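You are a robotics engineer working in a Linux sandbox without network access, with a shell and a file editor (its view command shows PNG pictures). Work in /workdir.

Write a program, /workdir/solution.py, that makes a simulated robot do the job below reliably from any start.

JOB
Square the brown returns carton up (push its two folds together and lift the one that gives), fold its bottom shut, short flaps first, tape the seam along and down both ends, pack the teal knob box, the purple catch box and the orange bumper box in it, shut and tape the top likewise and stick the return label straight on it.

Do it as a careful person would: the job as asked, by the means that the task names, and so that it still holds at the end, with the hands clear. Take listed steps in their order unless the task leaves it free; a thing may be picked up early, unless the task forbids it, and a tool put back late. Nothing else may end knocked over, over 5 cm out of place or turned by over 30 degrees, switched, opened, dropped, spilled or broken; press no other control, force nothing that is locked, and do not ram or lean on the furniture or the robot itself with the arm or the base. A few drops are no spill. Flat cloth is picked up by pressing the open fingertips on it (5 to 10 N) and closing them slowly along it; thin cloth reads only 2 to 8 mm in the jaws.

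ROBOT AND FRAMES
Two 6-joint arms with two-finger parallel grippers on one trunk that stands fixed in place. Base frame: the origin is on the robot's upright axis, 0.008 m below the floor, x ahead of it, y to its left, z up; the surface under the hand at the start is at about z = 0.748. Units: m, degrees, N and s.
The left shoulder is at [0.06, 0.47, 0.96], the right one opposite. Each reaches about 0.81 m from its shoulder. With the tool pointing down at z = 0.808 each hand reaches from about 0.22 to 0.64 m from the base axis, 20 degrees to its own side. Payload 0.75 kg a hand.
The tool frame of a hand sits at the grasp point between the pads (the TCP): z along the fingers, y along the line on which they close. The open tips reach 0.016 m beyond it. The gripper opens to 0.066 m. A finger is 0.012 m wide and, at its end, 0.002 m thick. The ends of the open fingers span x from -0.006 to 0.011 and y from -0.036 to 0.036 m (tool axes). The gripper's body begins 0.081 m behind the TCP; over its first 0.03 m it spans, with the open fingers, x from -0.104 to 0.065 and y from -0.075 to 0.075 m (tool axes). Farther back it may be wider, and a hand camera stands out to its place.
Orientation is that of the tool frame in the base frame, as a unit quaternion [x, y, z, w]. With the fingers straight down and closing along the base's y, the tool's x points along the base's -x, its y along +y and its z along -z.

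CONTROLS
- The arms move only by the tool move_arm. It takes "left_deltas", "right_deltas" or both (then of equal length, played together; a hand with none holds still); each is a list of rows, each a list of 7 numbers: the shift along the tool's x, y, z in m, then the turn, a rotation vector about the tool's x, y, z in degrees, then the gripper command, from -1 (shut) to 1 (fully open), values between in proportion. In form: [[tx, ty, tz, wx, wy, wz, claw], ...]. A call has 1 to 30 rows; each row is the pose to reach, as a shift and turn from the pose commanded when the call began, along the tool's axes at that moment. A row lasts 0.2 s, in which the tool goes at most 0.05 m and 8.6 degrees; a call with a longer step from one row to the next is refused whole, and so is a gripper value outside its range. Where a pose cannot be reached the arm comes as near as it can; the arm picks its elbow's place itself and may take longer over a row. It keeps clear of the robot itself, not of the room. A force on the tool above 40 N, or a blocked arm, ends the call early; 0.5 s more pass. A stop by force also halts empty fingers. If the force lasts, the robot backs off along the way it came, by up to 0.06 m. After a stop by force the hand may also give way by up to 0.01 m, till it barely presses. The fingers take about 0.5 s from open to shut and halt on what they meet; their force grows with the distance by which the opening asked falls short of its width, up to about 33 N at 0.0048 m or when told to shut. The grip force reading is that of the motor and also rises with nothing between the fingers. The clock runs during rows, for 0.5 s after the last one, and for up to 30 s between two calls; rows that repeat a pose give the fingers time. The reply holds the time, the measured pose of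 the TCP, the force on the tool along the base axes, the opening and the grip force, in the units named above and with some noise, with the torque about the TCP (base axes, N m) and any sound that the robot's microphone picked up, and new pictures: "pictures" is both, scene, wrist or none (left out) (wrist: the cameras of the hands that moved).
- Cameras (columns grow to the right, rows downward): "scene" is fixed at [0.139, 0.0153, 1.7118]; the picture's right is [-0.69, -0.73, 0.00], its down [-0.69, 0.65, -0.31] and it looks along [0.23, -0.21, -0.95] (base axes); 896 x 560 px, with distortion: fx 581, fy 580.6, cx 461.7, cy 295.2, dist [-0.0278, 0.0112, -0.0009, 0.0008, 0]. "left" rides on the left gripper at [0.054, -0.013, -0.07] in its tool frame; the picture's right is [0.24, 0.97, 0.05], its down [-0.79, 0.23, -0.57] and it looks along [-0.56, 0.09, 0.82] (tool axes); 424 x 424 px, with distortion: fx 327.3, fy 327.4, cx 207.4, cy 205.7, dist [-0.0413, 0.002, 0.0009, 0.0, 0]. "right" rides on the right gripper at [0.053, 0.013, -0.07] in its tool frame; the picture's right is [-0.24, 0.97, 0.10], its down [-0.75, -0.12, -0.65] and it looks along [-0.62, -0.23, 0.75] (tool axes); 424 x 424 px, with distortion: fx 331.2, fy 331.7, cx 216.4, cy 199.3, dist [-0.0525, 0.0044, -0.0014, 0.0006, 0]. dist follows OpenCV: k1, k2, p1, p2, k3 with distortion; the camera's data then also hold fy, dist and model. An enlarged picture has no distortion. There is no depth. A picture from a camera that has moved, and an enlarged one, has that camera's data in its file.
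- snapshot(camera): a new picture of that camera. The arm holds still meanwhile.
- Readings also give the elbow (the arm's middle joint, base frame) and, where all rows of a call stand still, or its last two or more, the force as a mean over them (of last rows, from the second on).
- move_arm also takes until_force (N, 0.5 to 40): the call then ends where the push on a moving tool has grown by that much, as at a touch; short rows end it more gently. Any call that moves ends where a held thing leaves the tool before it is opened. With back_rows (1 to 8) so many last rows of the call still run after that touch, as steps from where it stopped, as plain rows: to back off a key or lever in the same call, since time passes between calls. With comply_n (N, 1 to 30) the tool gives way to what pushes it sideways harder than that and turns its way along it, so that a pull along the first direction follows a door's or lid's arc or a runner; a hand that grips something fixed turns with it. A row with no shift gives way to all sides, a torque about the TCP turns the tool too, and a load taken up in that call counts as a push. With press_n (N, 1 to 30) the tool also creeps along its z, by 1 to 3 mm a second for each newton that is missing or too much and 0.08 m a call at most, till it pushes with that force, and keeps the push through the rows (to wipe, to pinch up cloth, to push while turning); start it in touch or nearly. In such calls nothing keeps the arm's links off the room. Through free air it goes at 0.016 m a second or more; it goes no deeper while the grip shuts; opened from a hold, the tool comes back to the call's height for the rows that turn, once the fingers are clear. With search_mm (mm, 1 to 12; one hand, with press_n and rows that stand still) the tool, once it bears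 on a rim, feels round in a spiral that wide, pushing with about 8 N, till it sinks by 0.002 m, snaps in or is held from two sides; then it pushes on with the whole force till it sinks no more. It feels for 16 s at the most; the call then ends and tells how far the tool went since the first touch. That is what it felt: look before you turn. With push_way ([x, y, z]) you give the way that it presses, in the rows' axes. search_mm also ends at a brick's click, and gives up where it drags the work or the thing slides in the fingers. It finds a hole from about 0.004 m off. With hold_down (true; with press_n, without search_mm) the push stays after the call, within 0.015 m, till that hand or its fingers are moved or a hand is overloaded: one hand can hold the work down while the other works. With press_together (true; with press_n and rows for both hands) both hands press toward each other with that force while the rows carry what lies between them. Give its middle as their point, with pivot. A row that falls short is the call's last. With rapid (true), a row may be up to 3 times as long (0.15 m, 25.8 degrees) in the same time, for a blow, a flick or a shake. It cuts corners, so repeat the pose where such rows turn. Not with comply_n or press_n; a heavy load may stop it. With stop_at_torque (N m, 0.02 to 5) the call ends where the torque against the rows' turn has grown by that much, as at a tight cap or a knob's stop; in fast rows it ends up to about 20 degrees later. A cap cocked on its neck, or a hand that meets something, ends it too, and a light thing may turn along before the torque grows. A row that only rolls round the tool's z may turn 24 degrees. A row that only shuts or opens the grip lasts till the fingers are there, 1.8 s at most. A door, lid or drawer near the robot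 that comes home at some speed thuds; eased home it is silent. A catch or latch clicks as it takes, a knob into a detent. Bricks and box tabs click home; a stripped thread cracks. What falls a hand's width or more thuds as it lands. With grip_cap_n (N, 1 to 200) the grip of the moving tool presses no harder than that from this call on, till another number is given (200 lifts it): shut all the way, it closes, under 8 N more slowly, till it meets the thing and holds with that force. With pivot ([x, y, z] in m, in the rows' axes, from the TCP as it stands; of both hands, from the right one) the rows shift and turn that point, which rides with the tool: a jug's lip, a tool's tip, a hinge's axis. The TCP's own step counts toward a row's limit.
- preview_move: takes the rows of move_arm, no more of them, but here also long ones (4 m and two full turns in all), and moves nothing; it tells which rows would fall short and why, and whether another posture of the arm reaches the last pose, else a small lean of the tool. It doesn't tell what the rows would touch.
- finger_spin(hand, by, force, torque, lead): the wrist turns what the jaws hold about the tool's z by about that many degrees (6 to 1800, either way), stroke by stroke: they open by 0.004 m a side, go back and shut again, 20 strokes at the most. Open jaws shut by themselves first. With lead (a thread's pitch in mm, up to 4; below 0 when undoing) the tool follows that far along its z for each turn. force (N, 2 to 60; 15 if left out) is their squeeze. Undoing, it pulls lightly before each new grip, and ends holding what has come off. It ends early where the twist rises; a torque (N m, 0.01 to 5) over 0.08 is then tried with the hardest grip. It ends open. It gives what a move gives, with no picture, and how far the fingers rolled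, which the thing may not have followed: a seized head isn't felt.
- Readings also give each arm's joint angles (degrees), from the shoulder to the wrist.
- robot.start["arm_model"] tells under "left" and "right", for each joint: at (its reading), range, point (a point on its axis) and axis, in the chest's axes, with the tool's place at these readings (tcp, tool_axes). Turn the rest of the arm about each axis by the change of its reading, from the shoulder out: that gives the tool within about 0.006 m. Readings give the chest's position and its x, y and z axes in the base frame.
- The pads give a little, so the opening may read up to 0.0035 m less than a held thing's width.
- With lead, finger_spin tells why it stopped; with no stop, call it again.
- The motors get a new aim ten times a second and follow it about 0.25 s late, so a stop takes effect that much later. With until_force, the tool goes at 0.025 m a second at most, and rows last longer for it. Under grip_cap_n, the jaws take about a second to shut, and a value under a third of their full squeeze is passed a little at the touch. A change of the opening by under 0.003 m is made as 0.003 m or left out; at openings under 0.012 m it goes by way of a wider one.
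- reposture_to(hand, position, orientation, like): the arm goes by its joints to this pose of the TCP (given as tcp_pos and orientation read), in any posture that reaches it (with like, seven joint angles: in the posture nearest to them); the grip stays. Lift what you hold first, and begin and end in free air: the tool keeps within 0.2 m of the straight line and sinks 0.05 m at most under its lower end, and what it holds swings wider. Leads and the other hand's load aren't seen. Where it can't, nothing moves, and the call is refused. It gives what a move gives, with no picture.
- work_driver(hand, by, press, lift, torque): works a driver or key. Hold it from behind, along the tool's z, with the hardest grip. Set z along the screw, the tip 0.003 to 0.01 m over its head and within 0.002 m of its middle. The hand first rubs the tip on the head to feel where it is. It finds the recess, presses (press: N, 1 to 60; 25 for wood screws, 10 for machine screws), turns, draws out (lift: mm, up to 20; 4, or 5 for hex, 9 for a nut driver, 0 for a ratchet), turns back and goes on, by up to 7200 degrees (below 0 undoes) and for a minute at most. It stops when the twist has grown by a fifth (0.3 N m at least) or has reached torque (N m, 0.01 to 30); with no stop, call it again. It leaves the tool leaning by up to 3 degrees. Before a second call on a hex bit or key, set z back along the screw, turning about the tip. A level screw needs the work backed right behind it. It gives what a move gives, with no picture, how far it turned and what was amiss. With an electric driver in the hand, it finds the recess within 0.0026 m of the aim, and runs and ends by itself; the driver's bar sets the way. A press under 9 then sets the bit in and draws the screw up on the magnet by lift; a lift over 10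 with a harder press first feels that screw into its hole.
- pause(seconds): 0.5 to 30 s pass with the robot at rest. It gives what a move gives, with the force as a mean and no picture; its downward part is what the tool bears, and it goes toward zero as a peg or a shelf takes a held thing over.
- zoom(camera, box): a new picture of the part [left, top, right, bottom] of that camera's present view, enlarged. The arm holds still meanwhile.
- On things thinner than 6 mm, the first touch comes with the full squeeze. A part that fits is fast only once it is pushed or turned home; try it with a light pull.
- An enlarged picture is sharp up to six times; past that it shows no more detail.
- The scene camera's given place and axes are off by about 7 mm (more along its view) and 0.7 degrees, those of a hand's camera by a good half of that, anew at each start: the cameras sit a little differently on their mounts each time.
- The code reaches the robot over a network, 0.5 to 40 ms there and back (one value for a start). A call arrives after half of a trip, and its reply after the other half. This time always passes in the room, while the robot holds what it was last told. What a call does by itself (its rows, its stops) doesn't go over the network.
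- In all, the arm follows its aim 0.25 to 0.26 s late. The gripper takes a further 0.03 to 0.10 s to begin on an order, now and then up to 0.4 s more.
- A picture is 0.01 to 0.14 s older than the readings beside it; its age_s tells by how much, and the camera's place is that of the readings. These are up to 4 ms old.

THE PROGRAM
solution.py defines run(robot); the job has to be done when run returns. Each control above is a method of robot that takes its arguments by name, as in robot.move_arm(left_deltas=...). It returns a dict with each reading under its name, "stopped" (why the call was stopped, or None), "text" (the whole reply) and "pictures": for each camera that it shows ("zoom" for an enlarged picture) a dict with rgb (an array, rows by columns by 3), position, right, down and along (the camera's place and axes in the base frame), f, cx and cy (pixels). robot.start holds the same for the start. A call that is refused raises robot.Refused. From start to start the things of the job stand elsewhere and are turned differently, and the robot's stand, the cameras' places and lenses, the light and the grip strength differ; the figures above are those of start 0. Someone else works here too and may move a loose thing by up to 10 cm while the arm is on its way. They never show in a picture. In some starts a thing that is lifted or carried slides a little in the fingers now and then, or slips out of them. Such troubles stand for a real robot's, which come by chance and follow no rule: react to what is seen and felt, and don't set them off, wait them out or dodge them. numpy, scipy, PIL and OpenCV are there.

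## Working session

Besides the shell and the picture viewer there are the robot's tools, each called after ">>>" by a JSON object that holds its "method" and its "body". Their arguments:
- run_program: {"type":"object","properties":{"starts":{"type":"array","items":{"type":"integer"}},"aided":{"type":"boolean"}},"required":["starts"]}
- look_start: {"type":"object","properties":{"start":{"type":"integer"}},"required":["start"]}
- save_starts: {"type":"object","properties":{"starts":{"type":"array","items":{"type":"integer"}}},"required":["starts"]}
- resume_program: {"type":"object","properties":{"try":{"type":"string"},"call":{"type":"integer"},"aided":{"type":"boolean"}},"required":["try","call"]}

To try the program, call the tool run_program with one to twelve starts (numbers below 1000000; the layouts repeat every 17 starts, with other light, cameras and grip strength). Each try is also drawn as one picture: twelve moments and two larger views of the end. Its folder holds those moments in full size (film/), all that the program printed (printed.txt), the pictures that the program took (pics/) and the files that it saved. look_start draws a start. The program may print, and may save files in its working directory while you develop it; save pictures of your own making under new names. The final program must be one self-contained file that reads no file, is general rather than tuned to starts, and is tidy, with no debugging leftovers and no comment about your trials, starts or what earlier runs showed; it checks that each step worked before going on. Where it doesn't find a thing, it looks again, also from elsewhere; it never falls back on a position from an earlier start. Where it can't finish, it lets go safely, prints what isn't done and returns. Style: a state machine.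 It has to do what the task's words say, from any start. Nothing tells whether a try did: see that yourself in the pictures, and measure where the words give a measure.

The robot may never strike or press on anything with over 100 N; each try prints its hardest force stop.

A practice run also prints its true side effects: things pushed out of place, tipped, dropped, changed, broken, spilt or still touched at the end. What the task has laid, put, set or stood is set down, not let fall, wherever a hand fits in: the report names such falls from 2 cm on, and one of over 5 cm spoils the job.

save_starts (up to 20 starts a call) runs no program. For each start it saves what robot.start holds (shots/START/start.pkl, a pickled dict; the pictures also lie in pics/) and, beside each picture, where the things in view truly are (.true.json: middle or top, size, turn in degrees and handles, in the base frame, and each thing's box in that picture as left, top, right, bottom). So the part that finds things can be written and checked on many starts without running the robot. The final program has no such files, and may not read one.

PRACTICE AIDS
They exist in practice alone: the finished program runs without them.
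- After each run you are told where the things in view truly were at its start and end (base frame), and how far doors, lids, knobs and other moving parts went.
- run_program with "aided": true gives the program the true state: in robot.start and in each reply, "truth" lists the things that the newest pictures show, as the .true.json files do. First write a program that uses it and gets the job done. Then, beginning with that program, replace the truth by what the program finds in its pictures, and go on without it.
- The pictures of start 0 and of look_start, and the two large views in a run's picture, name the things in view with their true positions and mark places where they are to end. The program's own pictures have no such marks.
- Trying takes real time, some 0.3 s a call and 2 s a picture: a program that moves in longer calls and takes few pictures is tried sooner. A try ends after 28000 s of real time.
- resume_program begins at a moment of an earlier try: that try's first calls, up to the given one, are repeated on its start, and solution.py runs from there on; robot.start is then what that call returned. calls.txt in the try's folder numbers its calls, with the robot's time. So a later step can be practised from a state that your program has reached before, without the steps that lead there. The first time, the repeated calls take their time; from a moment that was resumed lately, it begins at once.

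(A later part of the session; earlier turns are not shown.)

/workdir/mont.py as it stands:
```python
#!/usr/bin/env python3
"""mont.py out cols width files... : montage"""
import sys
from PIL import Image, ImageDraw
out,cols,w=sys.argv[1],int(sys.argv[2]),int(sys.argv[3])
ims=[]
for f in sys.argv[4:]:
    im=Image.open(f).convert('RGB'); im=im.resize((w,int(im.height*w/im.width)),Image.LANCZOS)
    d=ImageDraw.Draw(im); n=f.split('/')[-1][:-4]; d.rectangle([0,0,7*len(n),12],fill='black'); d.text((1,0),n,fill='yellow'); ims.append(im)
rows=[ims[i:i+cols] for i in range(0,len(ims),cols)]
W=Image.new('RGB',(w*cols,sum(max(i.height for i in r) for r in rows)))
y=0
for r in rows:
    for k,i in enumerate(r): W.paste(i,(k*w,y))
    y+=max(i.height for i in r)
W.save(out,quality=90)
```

View /workdir/v/a.jpg

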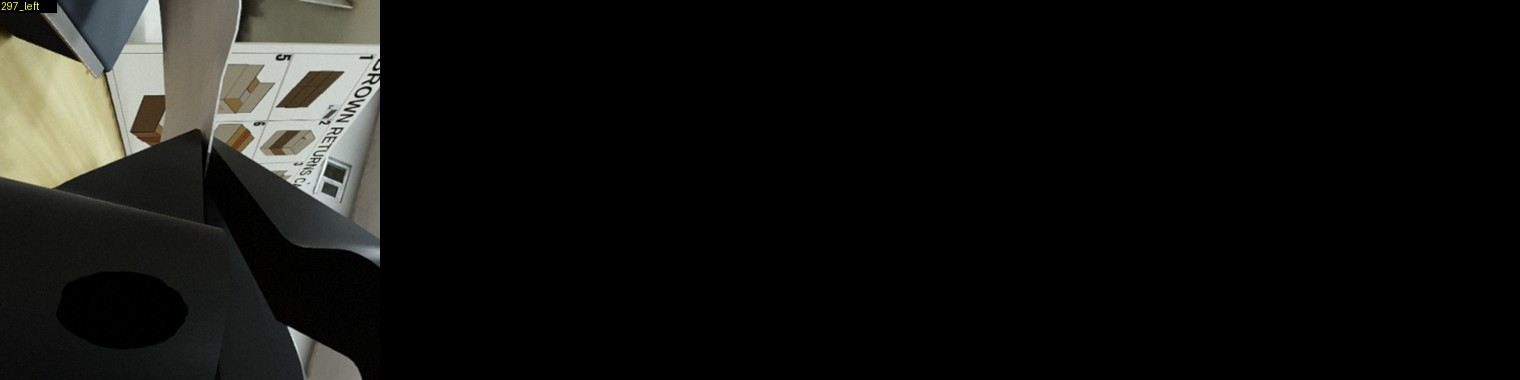

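```bash
cd /workdir; ls; wc -l src/*.py exp/*.py
```

```text
dry.py
exp
last.sh
mk.sh
mont.py
pics
runs
shots
solution.py
src
start0
v
  156 src/dev0.py
   61 exp/ba.py
   23 exp/e1.py
   17 exp/e10.py
   14 exp/e11.py
   25 exp/e12.py
   14 exp/e13.py
   14 exp/e14.py
   16 exp/e15.py
   19 exp/e16.py
   25 exp/e17.py
   14 exp/e18.py
   21 exp/e19.py
   30 exp/e2.py
   14 exp/e20.py
   31 exp/e21.py
   12 exp/e22.py
   11 exp/e23.py
   15 exp/e24.py
   16 exp/e25.py
   18 exp/e26.py
   12 exp/e27.py
   15 exp/e28.py
   19 exp/e3.py
   21 exp/e4.py
   14 exp/e5.py
   17 exp/e6.py
    9 exp/e7.py
   18 exp/e8.py
   14 exp/e9.py
   17 exp/fric.py
  722 total
```

```bash
cd /workdir; cat src/dev0.py; cat mk.sh last.sh; cat dry.py
```

```text
import math, time, pickle, json
import numpy as np, cv2
from scipy.spatial.transform import Rotation as Rot
X,Y,Z=np.eye(3)
np.set_printoptions(precision=3,suppress=True,linewidth=200)
def unit(v):
    v=np.asarray(v,float); return v/np.linalg.norm(v)
def rot(axis,deg): return Rot.from_rotvec(unit(axis)*math.radians(deg)).as_matrix()
def rvec(R): return Rot.from_matrix(R).as_rotvec(degrees=True)
def rmat(v): return Rot.from_rotvec(v,degrees=True).as_matrix()
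def frame_zy(z,y):
    z=unit(z); y=unit(np.asarray(y,float)-z*np.dot(y,z)); return np.column_stack([np.cross(y,z),y,z])
def frame_zx(z,x):
    z=unit(z); x=unit(np.asarray(x,float)-z*np.dot(x,z)); return np.column_stack([x,np.cross(z,x),z])
def aim(az,down,roll=0):
    """fingers point to azimuth az, `down` degrees under level; roll 0 has tool x downward/backward"""
    return rot(Z,az)@rot(Y,90+down)@rot(Z,roll)
V=lambda *a: np.array(a,float)
_log=open('log.txt','w')
def print(*a):
    _log.write(' '.join(str(x) for x in a)+'\n'); _log.flush()
SH={'left':V(0.06,0.47,0.96),'right':V(0.06,-0.47,0.96)}
LO=V(-175,-104,2,-175,-105,-175); HI=V(175,70,178,175,126,175)
UP=math.hypot(0.05955,0.3); UA=math.degrees(math.atan2(0.05955,0.3))
def toq(h,j):
    s=1 if h=='right' else -1
    return V(s*j[0],j[1],j[3],s*j[4],j[5],s*j[6])
def fromq(h,q):
    s=1 if h=='right' else -1
    return [float(a) for a in (s*q[0],q[1],0,q[2],s*q[3],q[4],s*q[5])]
def fk(h,q):
    A=rot(Z,q[0]); e=SH[h]+A@rot(Y,q[1])@V(0.05955,0,0.3); F=A@rot(Y,q[1]+q[2]-90); w=e+0.3*F[:,0]
    R=F@rot(X,q[3])@rot(Y,q[4])@rot(X,q[5])@rot(Y,90)
    return w+0.1997*R[:,2],R
def ik(h,p,R,flip=False):
    w=p-0.1997*R[:,2]-SH[h]; yaw=math.degrees(math.atan2(w[1],w[0])); r=math.hypot(w[0],w[1]); d=math.hypot(r,w[2])
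    if d>UP+0.3: return None
    a=math.degrees(math.acos((UP*UP+d*d-0.09)/(2*UP*d))); el=math.degrees(math.acos((UP*UP+0.09-d*d)/(2*UP*0.3)))
    q2=math.degrees(math.atan2(r,w[2]))-a-UA; q3=180-el+UA
    M=(rot(Z,yaw)@rot(Y,q2+q3-90)).T@R@rot(Y,-90)
    q5=math.degrees(math.acos(np.clip(M[0,0],-1,1))); q4=math.degrees(math.atan2(M[1,0],-M[2,0])); q6=math.degrees(math.atan2(M[0,1],M[0,2]))
    if flip: q4,q5,q6=(q4+360)%360-180,-q5,(q6+360)%360-180
    return V(yaw,q2,q3,q4,q5,q6)
def load(q):
    F=rot(Y,q[1]+q[2]-90); A=F@rot(X,q[3]); d=(A@rot(Y,q[4]))[:,0]; up=math.sin(math.radians(q[1]+UA)); t=np.cross(d,-Z)
    return V(0,up+0.6*F[0,0]+0.15*d[0],0.6*F[0,0]+0.15*d[0],0.15*t@F[:,0],0.15*t@A[:,1],0)
def lead(q,s):
    t=load(q); return -V(0,.94,.66,3.3,2.3,0)*t+s*(V(.13,.15,.25,.27,.3,.19)+V(0,.61,.42,0,0,0)*abs(t))
class Bot:
    def comp(s,h,p,R):
        q=ik(h,p,R,s.q[h][4]<0)
        if q is None: raise RuntimeError(f'UNREACH {h} {p}')
        if (q<LO).any() or (q>HI).any(): raise RuntimeError(f'LIMIT {h} {q}')
        s.dir[h]=np.clip(s.dir[h]+(q-s.q[h])/0.3,-1,1); s.q[h]=q
        return fk(h,q+lead(q,s.dir[h]))
    def sync(s,h,pose):
        s.cmd[h]=s.raw[h]=pose; s.q[h]=toq(h,s.last[h+'_joint angles']); s.dir[h]=np.zeros(6)
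    def save(s,name): pickle.dump((s.cmd,s.raw,s.q,s.dir,s.claw,s.scene),open(name+'.pkl','wb')); print('SAVED',name,s.last['time_s'])
    def load(s,path): s.cmd,s.raw,s.q,s.dir,s.claw,s.scene=pickle.loads(path)
    def __init__(s,robot):
        s.r=robot; s.last=robot.start; s.cmd={}; s.claw={}; s.truth={}; s.raw={}; s.q={}; s.dir={}; s.quiet=False
        s.note(robot.start)
        for h in ('left','right'):
            if h+'_tcp_pos' not in s.last: s.last=robot.pause(seconds=0.5)
            s.sync(h,s.pose(h)); s.claw[h]=1 if s.last[h+'_gripper_width']>0.06 else -1
    def note(s,r):
        if 'left_tcp_pos' in r: s.last=r
        if 'truth' in r: s.truth={t['name'].replace('brown returns carton','c').strip():t for t in r['truth']}
        return r
    def pose(s,h): return np.array(s.last[h+'_tcp_pos']),Rot.from_quat(s.last[h+'_orientation']).as_matrix()
    def rep(s,tag,hands):
        r=s.last
        for h in ([] if s.quiet else hands):
            p,R=s.pose(h); pc,Rc=s.cmd[h]
            print(f"{r['time_s']:.1f} {tag} {h[0]} p{p} e{np.round((p-pc)*1000).astype(int)} r{np.linalg.norm(rvec(R@Rc.T)):.1f} F{np.round(r[h+'_force']).astype(int)} w{r[h+'_gripper_width']*1000:.0f}")
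        ex={k:v for k,v in r.items() if not k.startswith(('left_','right_','chest')) and 'allow' not in k and k not in('text','pictures','truth','time_s','arm_model','stops so far') and v is not None}
        if ex: print('   !!',ex)
    def jump(s,h,p,R,like=None,flip=False):
        kw={'like':list(like) if like is not None else fromq(h,ik(h,p,R,flip))}
        s.note(s.r.reposture_to(hand=h,position=[float(a) for a in p],orientation=[float(a) for a in Rot.from_matrix(R).as_quat()],**kw))
        s.sync(h,(np.array(p,float),R)); s.rep('jump',[h])
    def go(s,left=None,right=None,v=0.15,w=35,hold=0,tag='go',**kw):
        """left/right: lists of (p,R[,claw]) of equal length"""
        P={h:([x] if isinstance(x,tuple) else list(x)) for h,x in (('left',left),('right',right)) if x is not None}
        rows={h:[] for h in P}; cur={h:(*s.cmd[h],s.claw[h]) for h in P}
        for i in range(max(len(x) for x in P.values())):
            nxt={}
            for h in P:
                t=P[h][min(i,len(P[h])-1)]
                nxt[h]=(cur[h][0] if t[0] is None else np.array(t[0],float),cur[h][1] if t[1] is None else t[1],t[2] if len(t)>2 else cur[h][2])
            n=max(max(1,math.ceil(np.linalg.norm(nxt[h][0]-cur[h][0])/(v*.2)-1e-6),math.ceil(np.linalg.norm(rvec(cur[h][1].T@nxt[h][1]))/(w*.2)-1e-6)) for h in P)
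            for h in P:
                dv=rvec(cur[h][1].T@nxt[h][1])
                for k in range(1,n+1): rows[h].append((cur[h][0]+(nxt[h][0]-cur[h][0])*k/n,cur[h][1]@rmat(dv*k/n),nxt[h][2]))
            cur=nxt
        for h in P: rows[h]+=[rows[h][-1]]*hold
        N=len(next(iter(rows.values()))); pics=kw.pop('pictures',None)
        for a in range(0,N,30):
            args={}
            for h in P:
                p0,R0=s.raw[h]; part=[(*s.comp(h,p,R),c) for p,R,c in rows[h][a:a+30]]; s.raw[h]=part[-1][:2]
                args[h+'_deltas']=[[*map(float,R0.T@(p-p0)),*map(float,rvec(R0.T@R)),float(c)] for p,R,c in part]
            if pics and a+30>=N: args['pictures']=pics
            r=s.note(s.r.move_arm(**args,**kw))
            for h in P:
                p,R,c=rows[h][a:a+30][-1]; s.cmd[h]=(p,R); s.claw[h]=c
            s.rep(tag,P)
            with open('joints.txt','a') as f:
                for h in P: f.write(json.dumps([h,list(ik(h,*s.raw[h],s.q[h][4]<0)),list(ik(h,*s.pose(h),s.q[h][4]<0)),list(r[h+'_force']),list(r[h+'_moment'])])+'\n')
            if any('out of reach' in k for k in r): raise RuntimeError('short')
            if r['stopped']:
                for h in P: s.sync(h,s.pose(h))
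                break
        return r
    def travel(s,claw=None,**T):
        Q={h:ik(h,*t[:2]) for h,t in T.items()}
        n=max(max(2,math.ceil(max(abs(Q[h]-s.q[h])/V(5,4,5,10,8,10)))) for h in T)
        return s.go(**{h:[(*fk(h,s.q[h]+(Q[h]-s.q[h])*k/n),*T[h][2:]) for k in range(1,n+1)] for h in T},v=0.22,w=38)
    def snap(s,c='scene'): return s.note(s.r.snapshot(camera=c))['pictures'][c]
    def zoom_at(s,p,half=0.25):
        c=s.scene; d=np.array(p)-c['position']; z=d@c['along']; u=c['cx']+c['f']*(d@c['right'])/z; v=c['cy']+c['f']*(d@c['down'])/z; k=c['f']*half/z
        return s.note(s.r.zoom(camera='scene',box=[int(max(0,u-k)),int(max(0,v-k*.625)),int(min(895,u+k)),int(min(559,v+k*.625))]))['pictures']['zoom']
    def tell(s,*names):
        o=[]
        for k,t in s.truth.items():
            if 'now' in t and (abs(t['now'])<2 or 'back wall' in k): continue
            if 'now' in t: o.append(''.join(w[0] for w in k.split()[1:3]).upper()+f"={t['now']:.0f}")
            elif k=='c' or any(n in k for n in names): o.append(f"{k} {t.get('centre')} y{t.get('yaw')} t{t.get('tilt')}")
        if o: print('   T',' '.join(o))
def gun_rel(b,h='right'):
    t=b.truth.get('red tape gun')
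    if not t: return print('no gun')
    p,R=b.pose(h); c=R.T@(V(*t['centre'])-p); k=R.T@(V(*t['handles'][0])-p); d=c-k
    print('   gun: handle',k,'pivot %.1f'%math.degrees(math.atan2(-d[0],d[2])),'side %.1f'%(math.degrees(math.asin(d[1]/np.linalg.norm(d)))-10.4),t['centre'],[ (k,v) for k,v in t.items() if k not in('name','centre','size','yaw','tilt','foot_top_z','handles')],[v for k,v in b.truth.items() if 'tape' in k and 'gun' not in k])

GRIP=V(-0.075,-0.017,-0.003); ROLLER=V(0.141,-0.051,0)
def tool(pr,n,t,phi,piv=29):
    c,s=math.cos(math.radians(phi)),math.sin(math.radians(phi)); x=c*n+s*t; y=s*n-c*t; Rg=np.column_stack([x,y,np.cross(x,y)])
    return pr+Rg@(GRIP-ROLLER),Rg@aim(0,piv,0)

def tip(p,R,c=-1): return (p-0.016*R[:,2],R,c)
def carton(b,z,guess):
    """true centre (at height z) and yaw from the walls in view"""
    T=b.truth
    if 'c' not in T: return guess
    az=T['c']['yaw']; n=rot(Z,az+90)@X; f=V(*T['c']['centre']); m=f+0.0768*n*np.sign((guess[0]-f)@n)
    if 'c back wall' in T and 'centre' in T['c back wall']: m=(f+V(*T['c back wall']['centre']))/2
    m[2]=z; return m,az+180*round((guess[1]-az)/180)

KP=V(43,265,227,78,37,10.4)
def axes(h,q):
    A=rot(Z,q[0]); e=SH[h]+A@rot(Y,q[1])@V(0.05955,0,0.3); F=A@rot(Y,q[1]+q[2]-90); w=e+0.3*F[:,0]; G=F@rot(X,q[3])
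    return np.array([Z,A[:,1],A[:,1],F[:,0],G[:,1],(G@rot(Y,q[4]))[:,0]]),np.array([SH[h],SH[h],e,w,w,w])
def push(h,pose,at,F):
    q=ik(h,*pose[:2]); a,o=axes(h,q)
    return (*fk(h,q+np.degrees(np.cross(a,at-o)@F/KP)),*pose[2:])
#!/bin/bash
# mk.sh exp.py [state.pkl]
cat src/dev0.py > solution.py
if [ -n "$2" ]; then python3 -c "
import pickle,sys
d=list(pickle.load(open('$2','rb'))); d[5]={k:v for k,v in d[5].items() if k!='rgb'}
print('STATE=',repr(pickle.dumps(d)))" >> solution.py; fi
cat $1 >> solution.py
#!/bin/bash
# last.sh [cols width glob]
R=$(ls -d runs/* | tail -1); echo $R; cat $R/log.txt | cut -c1-230
if [ -n "$1" ]; then c=$1; w=$2; shift; shift; F=""; for g in "$@"; do F="$F $(ls $R/pics/$g)"; done; ./mont.py v/a.jpg $c $w $F; fi
#!/usr/bin/env python3
import runpy,pickle,numpy as np,os,sys
from scipy.spatial.transform import Rotation as Rot
st=pickle.load(open('/workdir/shots/2/start.pkl','rb')); os.makedirs('/tmp/dry',exist_ok=True); os.chdir('/tmp/dry')
G=runpy.run_path('/workdir/solution.py'); ik,fromq,toq=G['ik'],G['fromq'],G['toq']
class R:
    Refused=RuntimeError
    def __init__(s):
        s.P={h:(np.array(st[h+'_tcp_pos']),Rot.from_quat(st[h+'_orientation']).as_matrix()) for h in('left','right')}; s.q={h:toq(h,st[h+'_joint angles']) for h in s.P}; s.t=0; s.n=0
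        if 'STATE' in G: d=pickle.loads(G['STATE']); s.P=dict(d[1]); s.q=dict(d[2])
        s.start=s.rep()
    def rep(s):
        r=dict(st); r['pictures']=dict(st['pictures'],zoom=st['pictures']['scene']); r['stopped']=None; r['time_s']=s.t; s.n+=1
        for h in s.P: r[h+'_tcp_pos']=s.P[h][0]; r[h+'_orientation']=Rot.from_matrix(s.P[h][1]).as_quat(); r[h+'_joint angles']=fromq(h,s.q[h])
        return r
    def move_arm(s,left_deltas=None,right_deltas=None,**k):
        for h,D in(('left',left_deltas),('right',right_deltas)):
            if D is None: continue
            p,M=s.P[h]; w=None
            for d in D:
                s.P[h]=(p+M@d[:3],M@Rot.from_rotvec(d[3:6],degrees=True).as_matrix()); q=ik(h,*s.P[h],s.q[h][4]<0)
                if abs(q-s.q[h]).max()>22 or q[2]<45 or abs(q[4])<10: w=(q,abs(q-s.q[h]).max())
                s.q[h]=q
            if w: print('WARN call',s.n,h,w[0].round(),round(w[1]))
        s.t+=0.5+0.2*len(left_deltas or right_deltas); return s.rep()
    def reposture_to(s,hand,position,orientation,like=None):
        s.P[hand]=(np.array(position),Rot.from_quat(orientation).as_matrix()); q=toq(hand,like)
        if abs(q-s.q[hand]).max()>120 or (q<G['LO']).any() or (q>G['HI']).any(): print('JUMP',s.n,hand,s.q[hand].round(),q.round())
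        s.q[hand]=q; s.t+=2; return s.rep()
    def pause(s,seconds): s.t+=seconds; return s.rep()
    def zoom(s,**k): return s.rep()
    snapshot=zoom
r=R(); G['run'](r); print('dry ok',round(r.t),'s')
```

```bash
cd /workdir; for e in 5 12 13 17 19 20 21 22; do echo "#### e$e"; cat exp/e$e.py; done
```

```text
#### e5
def run(robot):
    b=Bot(robot); b.load(STATE); zt=0.743
    az=-94; u=rot(Z,az)@X; m=V(0.39,-0.09,0.8)
    pl,RL=b.pose('left'); pr,RR=b.pose('right')
    arc=lambda t: 0.15*(math.cos(math.radians(t))*u+math.sin(math.radians(t))*Z)
    for t,d in ((12,0.012),(18,0.016),(25,0.018),(35,0.018),(50,0.014),(70,0.008),(90,0.004)):
        b.go(left=(pl+d*u-0.6*d*X,RL),right=(pr-arc(8)-0.008*Z+arc(t)-d*u-0.4*d*X,RR),v=0.04,hold=2,pictures='wrist'); b.tell()
        if t>40: b.zoom_at(m,0.3); b.tell()
    b.save('s1')
    p,R=b.cmd['right']
    b.go(right=(p+0.1*u+0.02*Z,RR),v=0.05,hold=3)
    b.zoom_at(m,0.3); b.tell()
    robot.pause(seconds=5)
    b.snap(); b.tell(); b.save('s3')
#### e12
def run(robot):
    b=Bot(robot); b.scene=b.snap(); zt=0.743; b.quiet=True
    az=-95; u=rot(Z,az)@X; c=V(0.358,-0.102,zt+0.0035); m=c+0.07*Z
    for h in SH: b.jump(h,*b.pose(h))
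    RR=aim(az+180,60,0); t0=67
    b.go(right=(b.pose('right')[0]+0.05*Z,RR,1))
    for wait in (0,20):
        B=c+0.11*u
        C=lambda t,dz: tip(B+0.15*(math.cos(math.radians(t))*u+math.sin(math.radians(t))*Z)-0.02*u+(0.0035+0.003+dz)*Z,RR,1)
        b.go(left=[tip(c-0.14*u+0.05*Z,aim(az,45,-90)),tip(c-0.115*u+0.003*Z,aim(az,45,-90))],right=[C(t0,0.03),C(t0,0.005)])
        b.go(right=[C(t,-0.009) for t in (t0+3,t0+10,88,95)],v=0.05)
        b.go(left=[tip(c-0.16*u+0.04*Z,aim(az,45,-90)),tip(c-0.28*u+0.15*Z,aim(az,45,-90))])
        b.go(right=[C(t,-0.009) for t in (100,110,120,130,137)],v=0.06,hold=2); b.zoom_at(m,0.3); b.tell(); print(b.last['right_force'])
        if wait: robot.pause(seconds=wait)
        b.go(right=[C(t,-0.004) for t in (120,105,90)]+[C(80,0.01),C(80,0.04)],v=0.06,hold=2); b.zoom_at(m,0.3); b.tell()
        t0=b.truth['c right wall']['now']; c[:2]=b.truth['c']['centre'][:2]
    b.save('s1')
    az=b.truth['c']['yaw']; u=rot(Z,az)@X; t=math.radians(t0); m=c+0.075*(math.cos(t)*u+math.sin(t)*Z)
    def both(m,d,pitch,roll): return dict(left=tip(m-d*u,aim(az,pitch,roll),1),right=tip(m+d*u,aim(az+180,pitch,-roll),1))
    b.go(**both(m+0.12*Z,0.17,30,0)); b.go(**both(m,0.15,15,0)); b.quiet=False
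    b.go(**both(m,0.108,15,0),v=0.05,hold=2)
    b.go(**both(m+0.09*Z,0.108,0,0),v=0.08); b.zoom_at(m,0.3); b.tell()
    b.go(**both(m+0.09*Z,0.108,0,-90),v=0.08); b.zoom_at(m,0.3); b.tell()
    m[2]=zt+0.127
    b.go(**both(m,0.108,0,-90),v=0.05,hold=2); b.go(**both(m,0.15,0,-90),v=0.05); b.zoom_at(m,0.3); b.tell(); b.save('s2')
#### e13
def run(robot):
    b=Bot(robot); b.load(STATE); zt=0.743; b.quiet=True
    az=-99; u=rot(Z,az)@X; m=V(0.361,-0.125,0.9175)
    def both(t,r=0.045,off=0.007,c=-0.3):
        a=math.radians(t); d=0.11-r*math.sin(a)+off*math.cos(a); z=r*math.cos(a)+off*math.sin(a); pitch=np.interp(t,[0,90,130],[25,48,58])
        return tip(m-d*u+z*Z,aim(az,pitch,0),c),tip(m+d*u+z*Z,aim(az+180,pitch,0),c)
    def sweep(ts,**k):
        P=[both(t,**k) for t in ts]; b.go(left=[p[0] for p in P],right=[p[1] for p in P],v=0.06,hold=2); b.zoom_at(m,0.25); b.tell()
    sweep([0],off=0.04); b.quiet=False
    sweep([0,20,40,60]); sweep([75,90]); 
    b.quiet=True; sweep([70,50,30,10,0]); b.quiet=False
    sweep([20,40,60,80,100,110]); sweep([120,130]); robot.pause(seconds=10)
    b.quiet=True; sweep([110,90,70,50,30]); b.save('s1')
    robot.pause(seconds=20); b.zoom_at(m,0.25); b.tell()
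#### e17
def run(robot):
    b=Bot(robot); b.load(STATE); zt=0.743; b.quiet=True
    az=-99; m=V(0.349,-0.131,0.9175)
    def look():
        nonlocal m,az,u,n
        b.zoom_at(m,0.25); b.tell(); m,az=carton(b,m[2],(m,az)); u=rot(Z,az)@X; n=rot(Z,az+90)@X
    u=n=None; look()
    b.go(left=(b.cmd['left'][0]-0.08*u,None))
    R=frame_zy(-Z-0.27*u+0.2*n,-u); H=m-0.11*u+0.012*u+0.025*n
    b.jump('right',*tip(m+0.14*Z,R)[:2])
    b.go(right=[tip(H+0.1*Z,R,1),tip(H+0.03*Z,R,1)],hold=1,pictures='wrist'); b.quiet=False
    b.go(right=[tip(H-0.02*Z,R,1),tip(H-0.03*Z,R,0.4),tip(H-0.038*Z-0.003*u,R,0.1)],v=0.04,hold=1,pictures='wrist'); look()
    b.go(right=(None,None,-0.35),hold=10,pictures='wrist'); look()
    b.go(right=[tip(H-0.03*Z,R,0.4),tip(H-0.02*Z,R,1),tip(H+0.03*Z,R,1)],v=0.04); b.go(right=tip(H+0.12*Z+0.1*u,R,1)); look(); b.save('s0')
    m[2]=0.921; b.quiet=True
    def both(t,r=0.05,off=0.007):
        a=math.radians(t); d=0.075-r*math.sin(a)+off*math.cos(a); z=r*math.cos(a)+off*math.sin(a)
        return tip(m-d*n+z*Z,aim(az+48,np.interp(t,[0,90],[22,38]),0),-1),tip(m+(d+0.004)*n+(z-0.003)*Z,aim(az+90,90,0),-0.3)
    def sweep(ts,**k):
        P=[both(t,**k) for t in ts]; b.go(left=[p[0] for p in P],right=[p[1] for p in P],v=0.06,hold=2); b.zoom_at(m,0.25); b.tell()
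    L,R=both(0,off=0.025)
    b.jump('left',L[0]-0.15*u-0.02*n,L[1],flip=True); b.go(right=(R[0]+0.06*Z,R[1]))
    sweep([0],off=0.025); b.quiet=False
    sweep([0,20,40,60]); sweep([75,90,99]); robot.pause(seconds=25)
    b.quiet=True; sweep([70,50,40]); b.save('s1')
#### e19
def run(robot):
    b=Bot(robot); b.load(STATE); zt=0.743; b.quiet=True
    az=-96; m=V(0.356,-0.12,0.921); u=rot(Z,az)@X; n=rot(Z,az+90)@X
    def look():
        nonlocal m,az,u,n
        b.zoom_at(m,0.25); b.tell(); m,az=carton(b,m[2],(m,az)); u=rot(Z,az)@X; n=rot(Z,az+90)@X
    G=lambda m,az,z,c: tip(m-0.0768*(rot(Z,az+90)@X)+z*Z,aim(az+180,90,0),c)
    b.travel(left=tip(V(0.33,0.15,1.0),aim(-92,35,0),-0.3),right=G(m,az,0.13,0.6))
    b.go(right=G(m,az,0.05,0.6),hold=1); b.go(right=G(m,az,0.05,-1),hold=2)
    m2=V(0.37,-0.08,0.921)
    b.go(right=[G(m+(m2-m)*k/8,az+(-15-az)*k/8,0.052,-1) for k in range(1,9)],hold=2); m=m2; az=-15
    b.go(right=G(m,az,0.052,0.3),hold=2); b.go(right=G(m,az,0.13,0.3)); look(); b.save('s0')
    def both(t,r=0.052,off=0.0):
        a=math.radians(t); d=0.075-r*math.sin(a)+off*math.cos(a); z=r*math.cos(a)+off*math.sin(a); pitch=np.interp(t,[0,90],[30,45])
        return tip(m+d*n+z*Z,aim(az-80,pitch,0),-0.3),tip(m-d*n+z*Z,aim(az+90,pitch,0),-0.3)
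    def sweep(ts,**k):
        P=[both(t,**k) for t in ts]; b.go(left=[p[0] for p in P],right=[p[1] for p in P],v=0.05,hold=2); b.zoom_at(m,0.25); b.tell(); print(b.q['left'].round(),b.q['right'].round())
    L,R=both(0,off=0.04)
    b.go(right=(b.cmd['right'][0]-0.05*n,None)); b.travel(left=L,right=R); b.quiet=False
    sweep([0,20,40]); sweep([60,75,90,97]); b.save('s1'); robot.pause(seconds=25)
    b.quiet=True; sweep([70,50,40],off=0.01); b.save('s2')
#### e20
def run(robot):
    b=Bot(robot); b.load(STATE); zt=0.743; b.quiet=True
    az=-17; m=V(0.3755,-0.0835,0.921); u=rot(Z,az)@X; n=rot(Z,az+90)@X
    def both(t,dz=-0.011):
        a=math.radians(t); d=0.077-0.075*math.sin(a); z=0.075*math.cos(a)+0.0035*math.sin(a)+dz; pitch=np.interp(t,[0,30,90],[8,10,36]); out=[]
        for s,azh in ((1,az-85),(-1,az+90)):
            R=aim(azh,pitch,0); out.append((m+s*d*n+z*Z+s*0.012*u-R@V(0.015,0,-0.006),R,0.3))
        return out
    def sweep(ts,**k):
        P=[both(t,**k) for t in ts]; b.go(left=[p[0] for p in P],right=[p[1] for p in P],v=0.05,hold=2); b.zoom_at(m,0.25); b.tell(); print(b.q['left'].round(),b.q['right'].round())
    L,R=both(0,dz=0.03)
    b.go(right=(b.cmd['right'][0]-0.03*n+0.02*Z,None)); b.go(left=(b.cmd['left'][0]+0.05*Z,None)); b.travel(left=L,right=R); b.quiet=False
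    sweep([0],dz=-0.005); sweep([10,20]); sweep([30,45]); sweep([60,75]); sweep([90]); b.save('s1'); robot.pause(seconds=25)
    b.quiet=True; sweep([70,50,40],dz=0.003); b.save('s2')
#### e21
def run(robot):
    b=Bot(robot); b.load(STATE); zt=0.743; b.quiet=True
    az=-96; m=V(0.356,-0.12,0.921); u=rot(Z,az)@X; n=rot(Z,az+90)@X
    def look():
        nonlocal m,az,u,n
        b.zoom_at(m,0.25); b.tell(); m,az=carton(b,m[2],(m,az)); u=rot(Z,az)@X; n=rot(Z,az+90)@X
    G=lambda m,az,z,c: tip(m-0.0768*(rot(Z,az+90)@X)+z*Z,aim(az+180,90,0),c)
    b.travel(left=tip(V(0.33,0.15,1.05),aim(-100,10,0),-0.3),right=G(m,az,0.13,0.6))
    b.go(right=G(m,az,0.05,0.6),hold=1); b.go(right=G(m,az,0.05,-1),hold=2)
    m2=V(0.35,-0.11,0.921); a2=-33
    b.go(right=[G(m+(m2-m)*k/8,az+(a2-az)*k/8,0.052,-1) for k in range(1,9)],hold=2); m=m2; az=a2
    b.go(right=G(m,az,0.052,0.3),hold=2); b.go(right=G(m,az,0.13,0.3)); look()
    H=((1,az-62,-0.6),(-1,az+90,0.2))
    def edge(t,dz=-0.012):
        a=math.radians(t); d=0.077-0.075*math.sin(a); z=0.075*math.cos(a)+0.0035*math.sin(a)+dz; out=[]
        for s,azh,c in H:
            R=aim(azh,10,0); out.append((m+s*d*n+z*Z-R@V(0.015,0,-0.003),R,c))
        return out
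    def face(t,r=0.055,off=0.0):
        a=math.radians(t); d=0.075-r*math.sin(a)+off*math.cos(a); z=r*math.cos(a)+off*math.sin(a)
        return [tip(m+s*d*n+z*Z,aim(azh+(s<0)*15,np.interp(t,[40,90],[15,40]),0),c) for s,azh,c in H]
    def sweep(P):
        b.go(left=[p[0] for p in P],right=[p[1] for p in P],v=0.05,hold=2); b.zoom_at(m,0.25); b.tell(); print(b.q['left'].round(),b.q['right'].round())
    L,R=edge(0,dz=0.03)
    b.go(right=(b.cmd['right'][0]-0.03*n+0.02*Z,None)); b.travel(left=L,right=R); b.quiet=False
    sweep([edge(0,-0.005)]+[edge(t) for t in (10,20,30,45)]); sweep([face(t) for t in (50,60,75,90,96)]); robot.pause(seconds=25)
    b.quiet=True; sweep([face(t,off=0.012) for t in (70,50,40)])
    b.go(left=(b.cmd['left'][0]+0.05*Z+0.1*n,None),right=(b.cmd['right'][0]+0.05*Z-0.1*n,None))
    G=V(0.47,-0.429,0.772); R=aim(14,55,0); p=G+rot(Z,14)@GRIP
    b.travel(right=(p-0.08*R[:,2]+0.08*Z,R,0.4)); b.go(right=[(p-0.05*R[:,2],R,0.4),(p,R,0.4)],v=0.08,hold=1)
    b.go(right=(None,None,-1),hold=3); b.go(right=(p+0.25*Z,R),v=0.08,hold=2); b.snap(); gun_rel(b); look(); b.save('s1')
#### e22
def run(robot):
    b=Bot(robot); b.load(STATE); zt=0.743; b.quiet=True
    az=-31; m=V(0.348,-0.1245,0.9245); u=rot(Z,az)@X; n=rot(Z,az+90)@X; s=-u
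    def look(h=0.22): b.zoom_at(m+0.05*u,h); b.tell(); gun_rel(b); print(b.q['left'].round(),b.q['right'].round())
    W=lambda z,d: tool(m+(0.1135+0.012+d)*u+z*Z,s,Z,-85,24.2)
    b.travel(right=(W(-0.04,0.03)[0]-0.12*n,W(0,0)[1])); b.go(right=W(-0.055,0.025),hold=2)
    RL=aim(az-12,45,0); h=m+0.07*s
    b.travel(left=tip(h+0.1*Z+0.03*n,RL,1)); b.quiet=False
    b.go(left=[tip(h+0.075*Z-0.007*n,RL,1)],hold=1,pictures='wrist'); look()
    b.go(left=[tip(h+0.045*Z-0.007*n,RL,1),tip(h+0.025*Z-0.002*n,RL,0.6),tip(h-0.022*Z,RL,0.5)],v=0.04,hold=2,pictures='wrist'); look(); b.save('s1')
    b.go(right=W(-0.055,-0.025),v=0.03,hold=3); look()
    b.go(right=W(-0.005,-0.025),v=0.03,hold=1); look(); b.save('s2')
```

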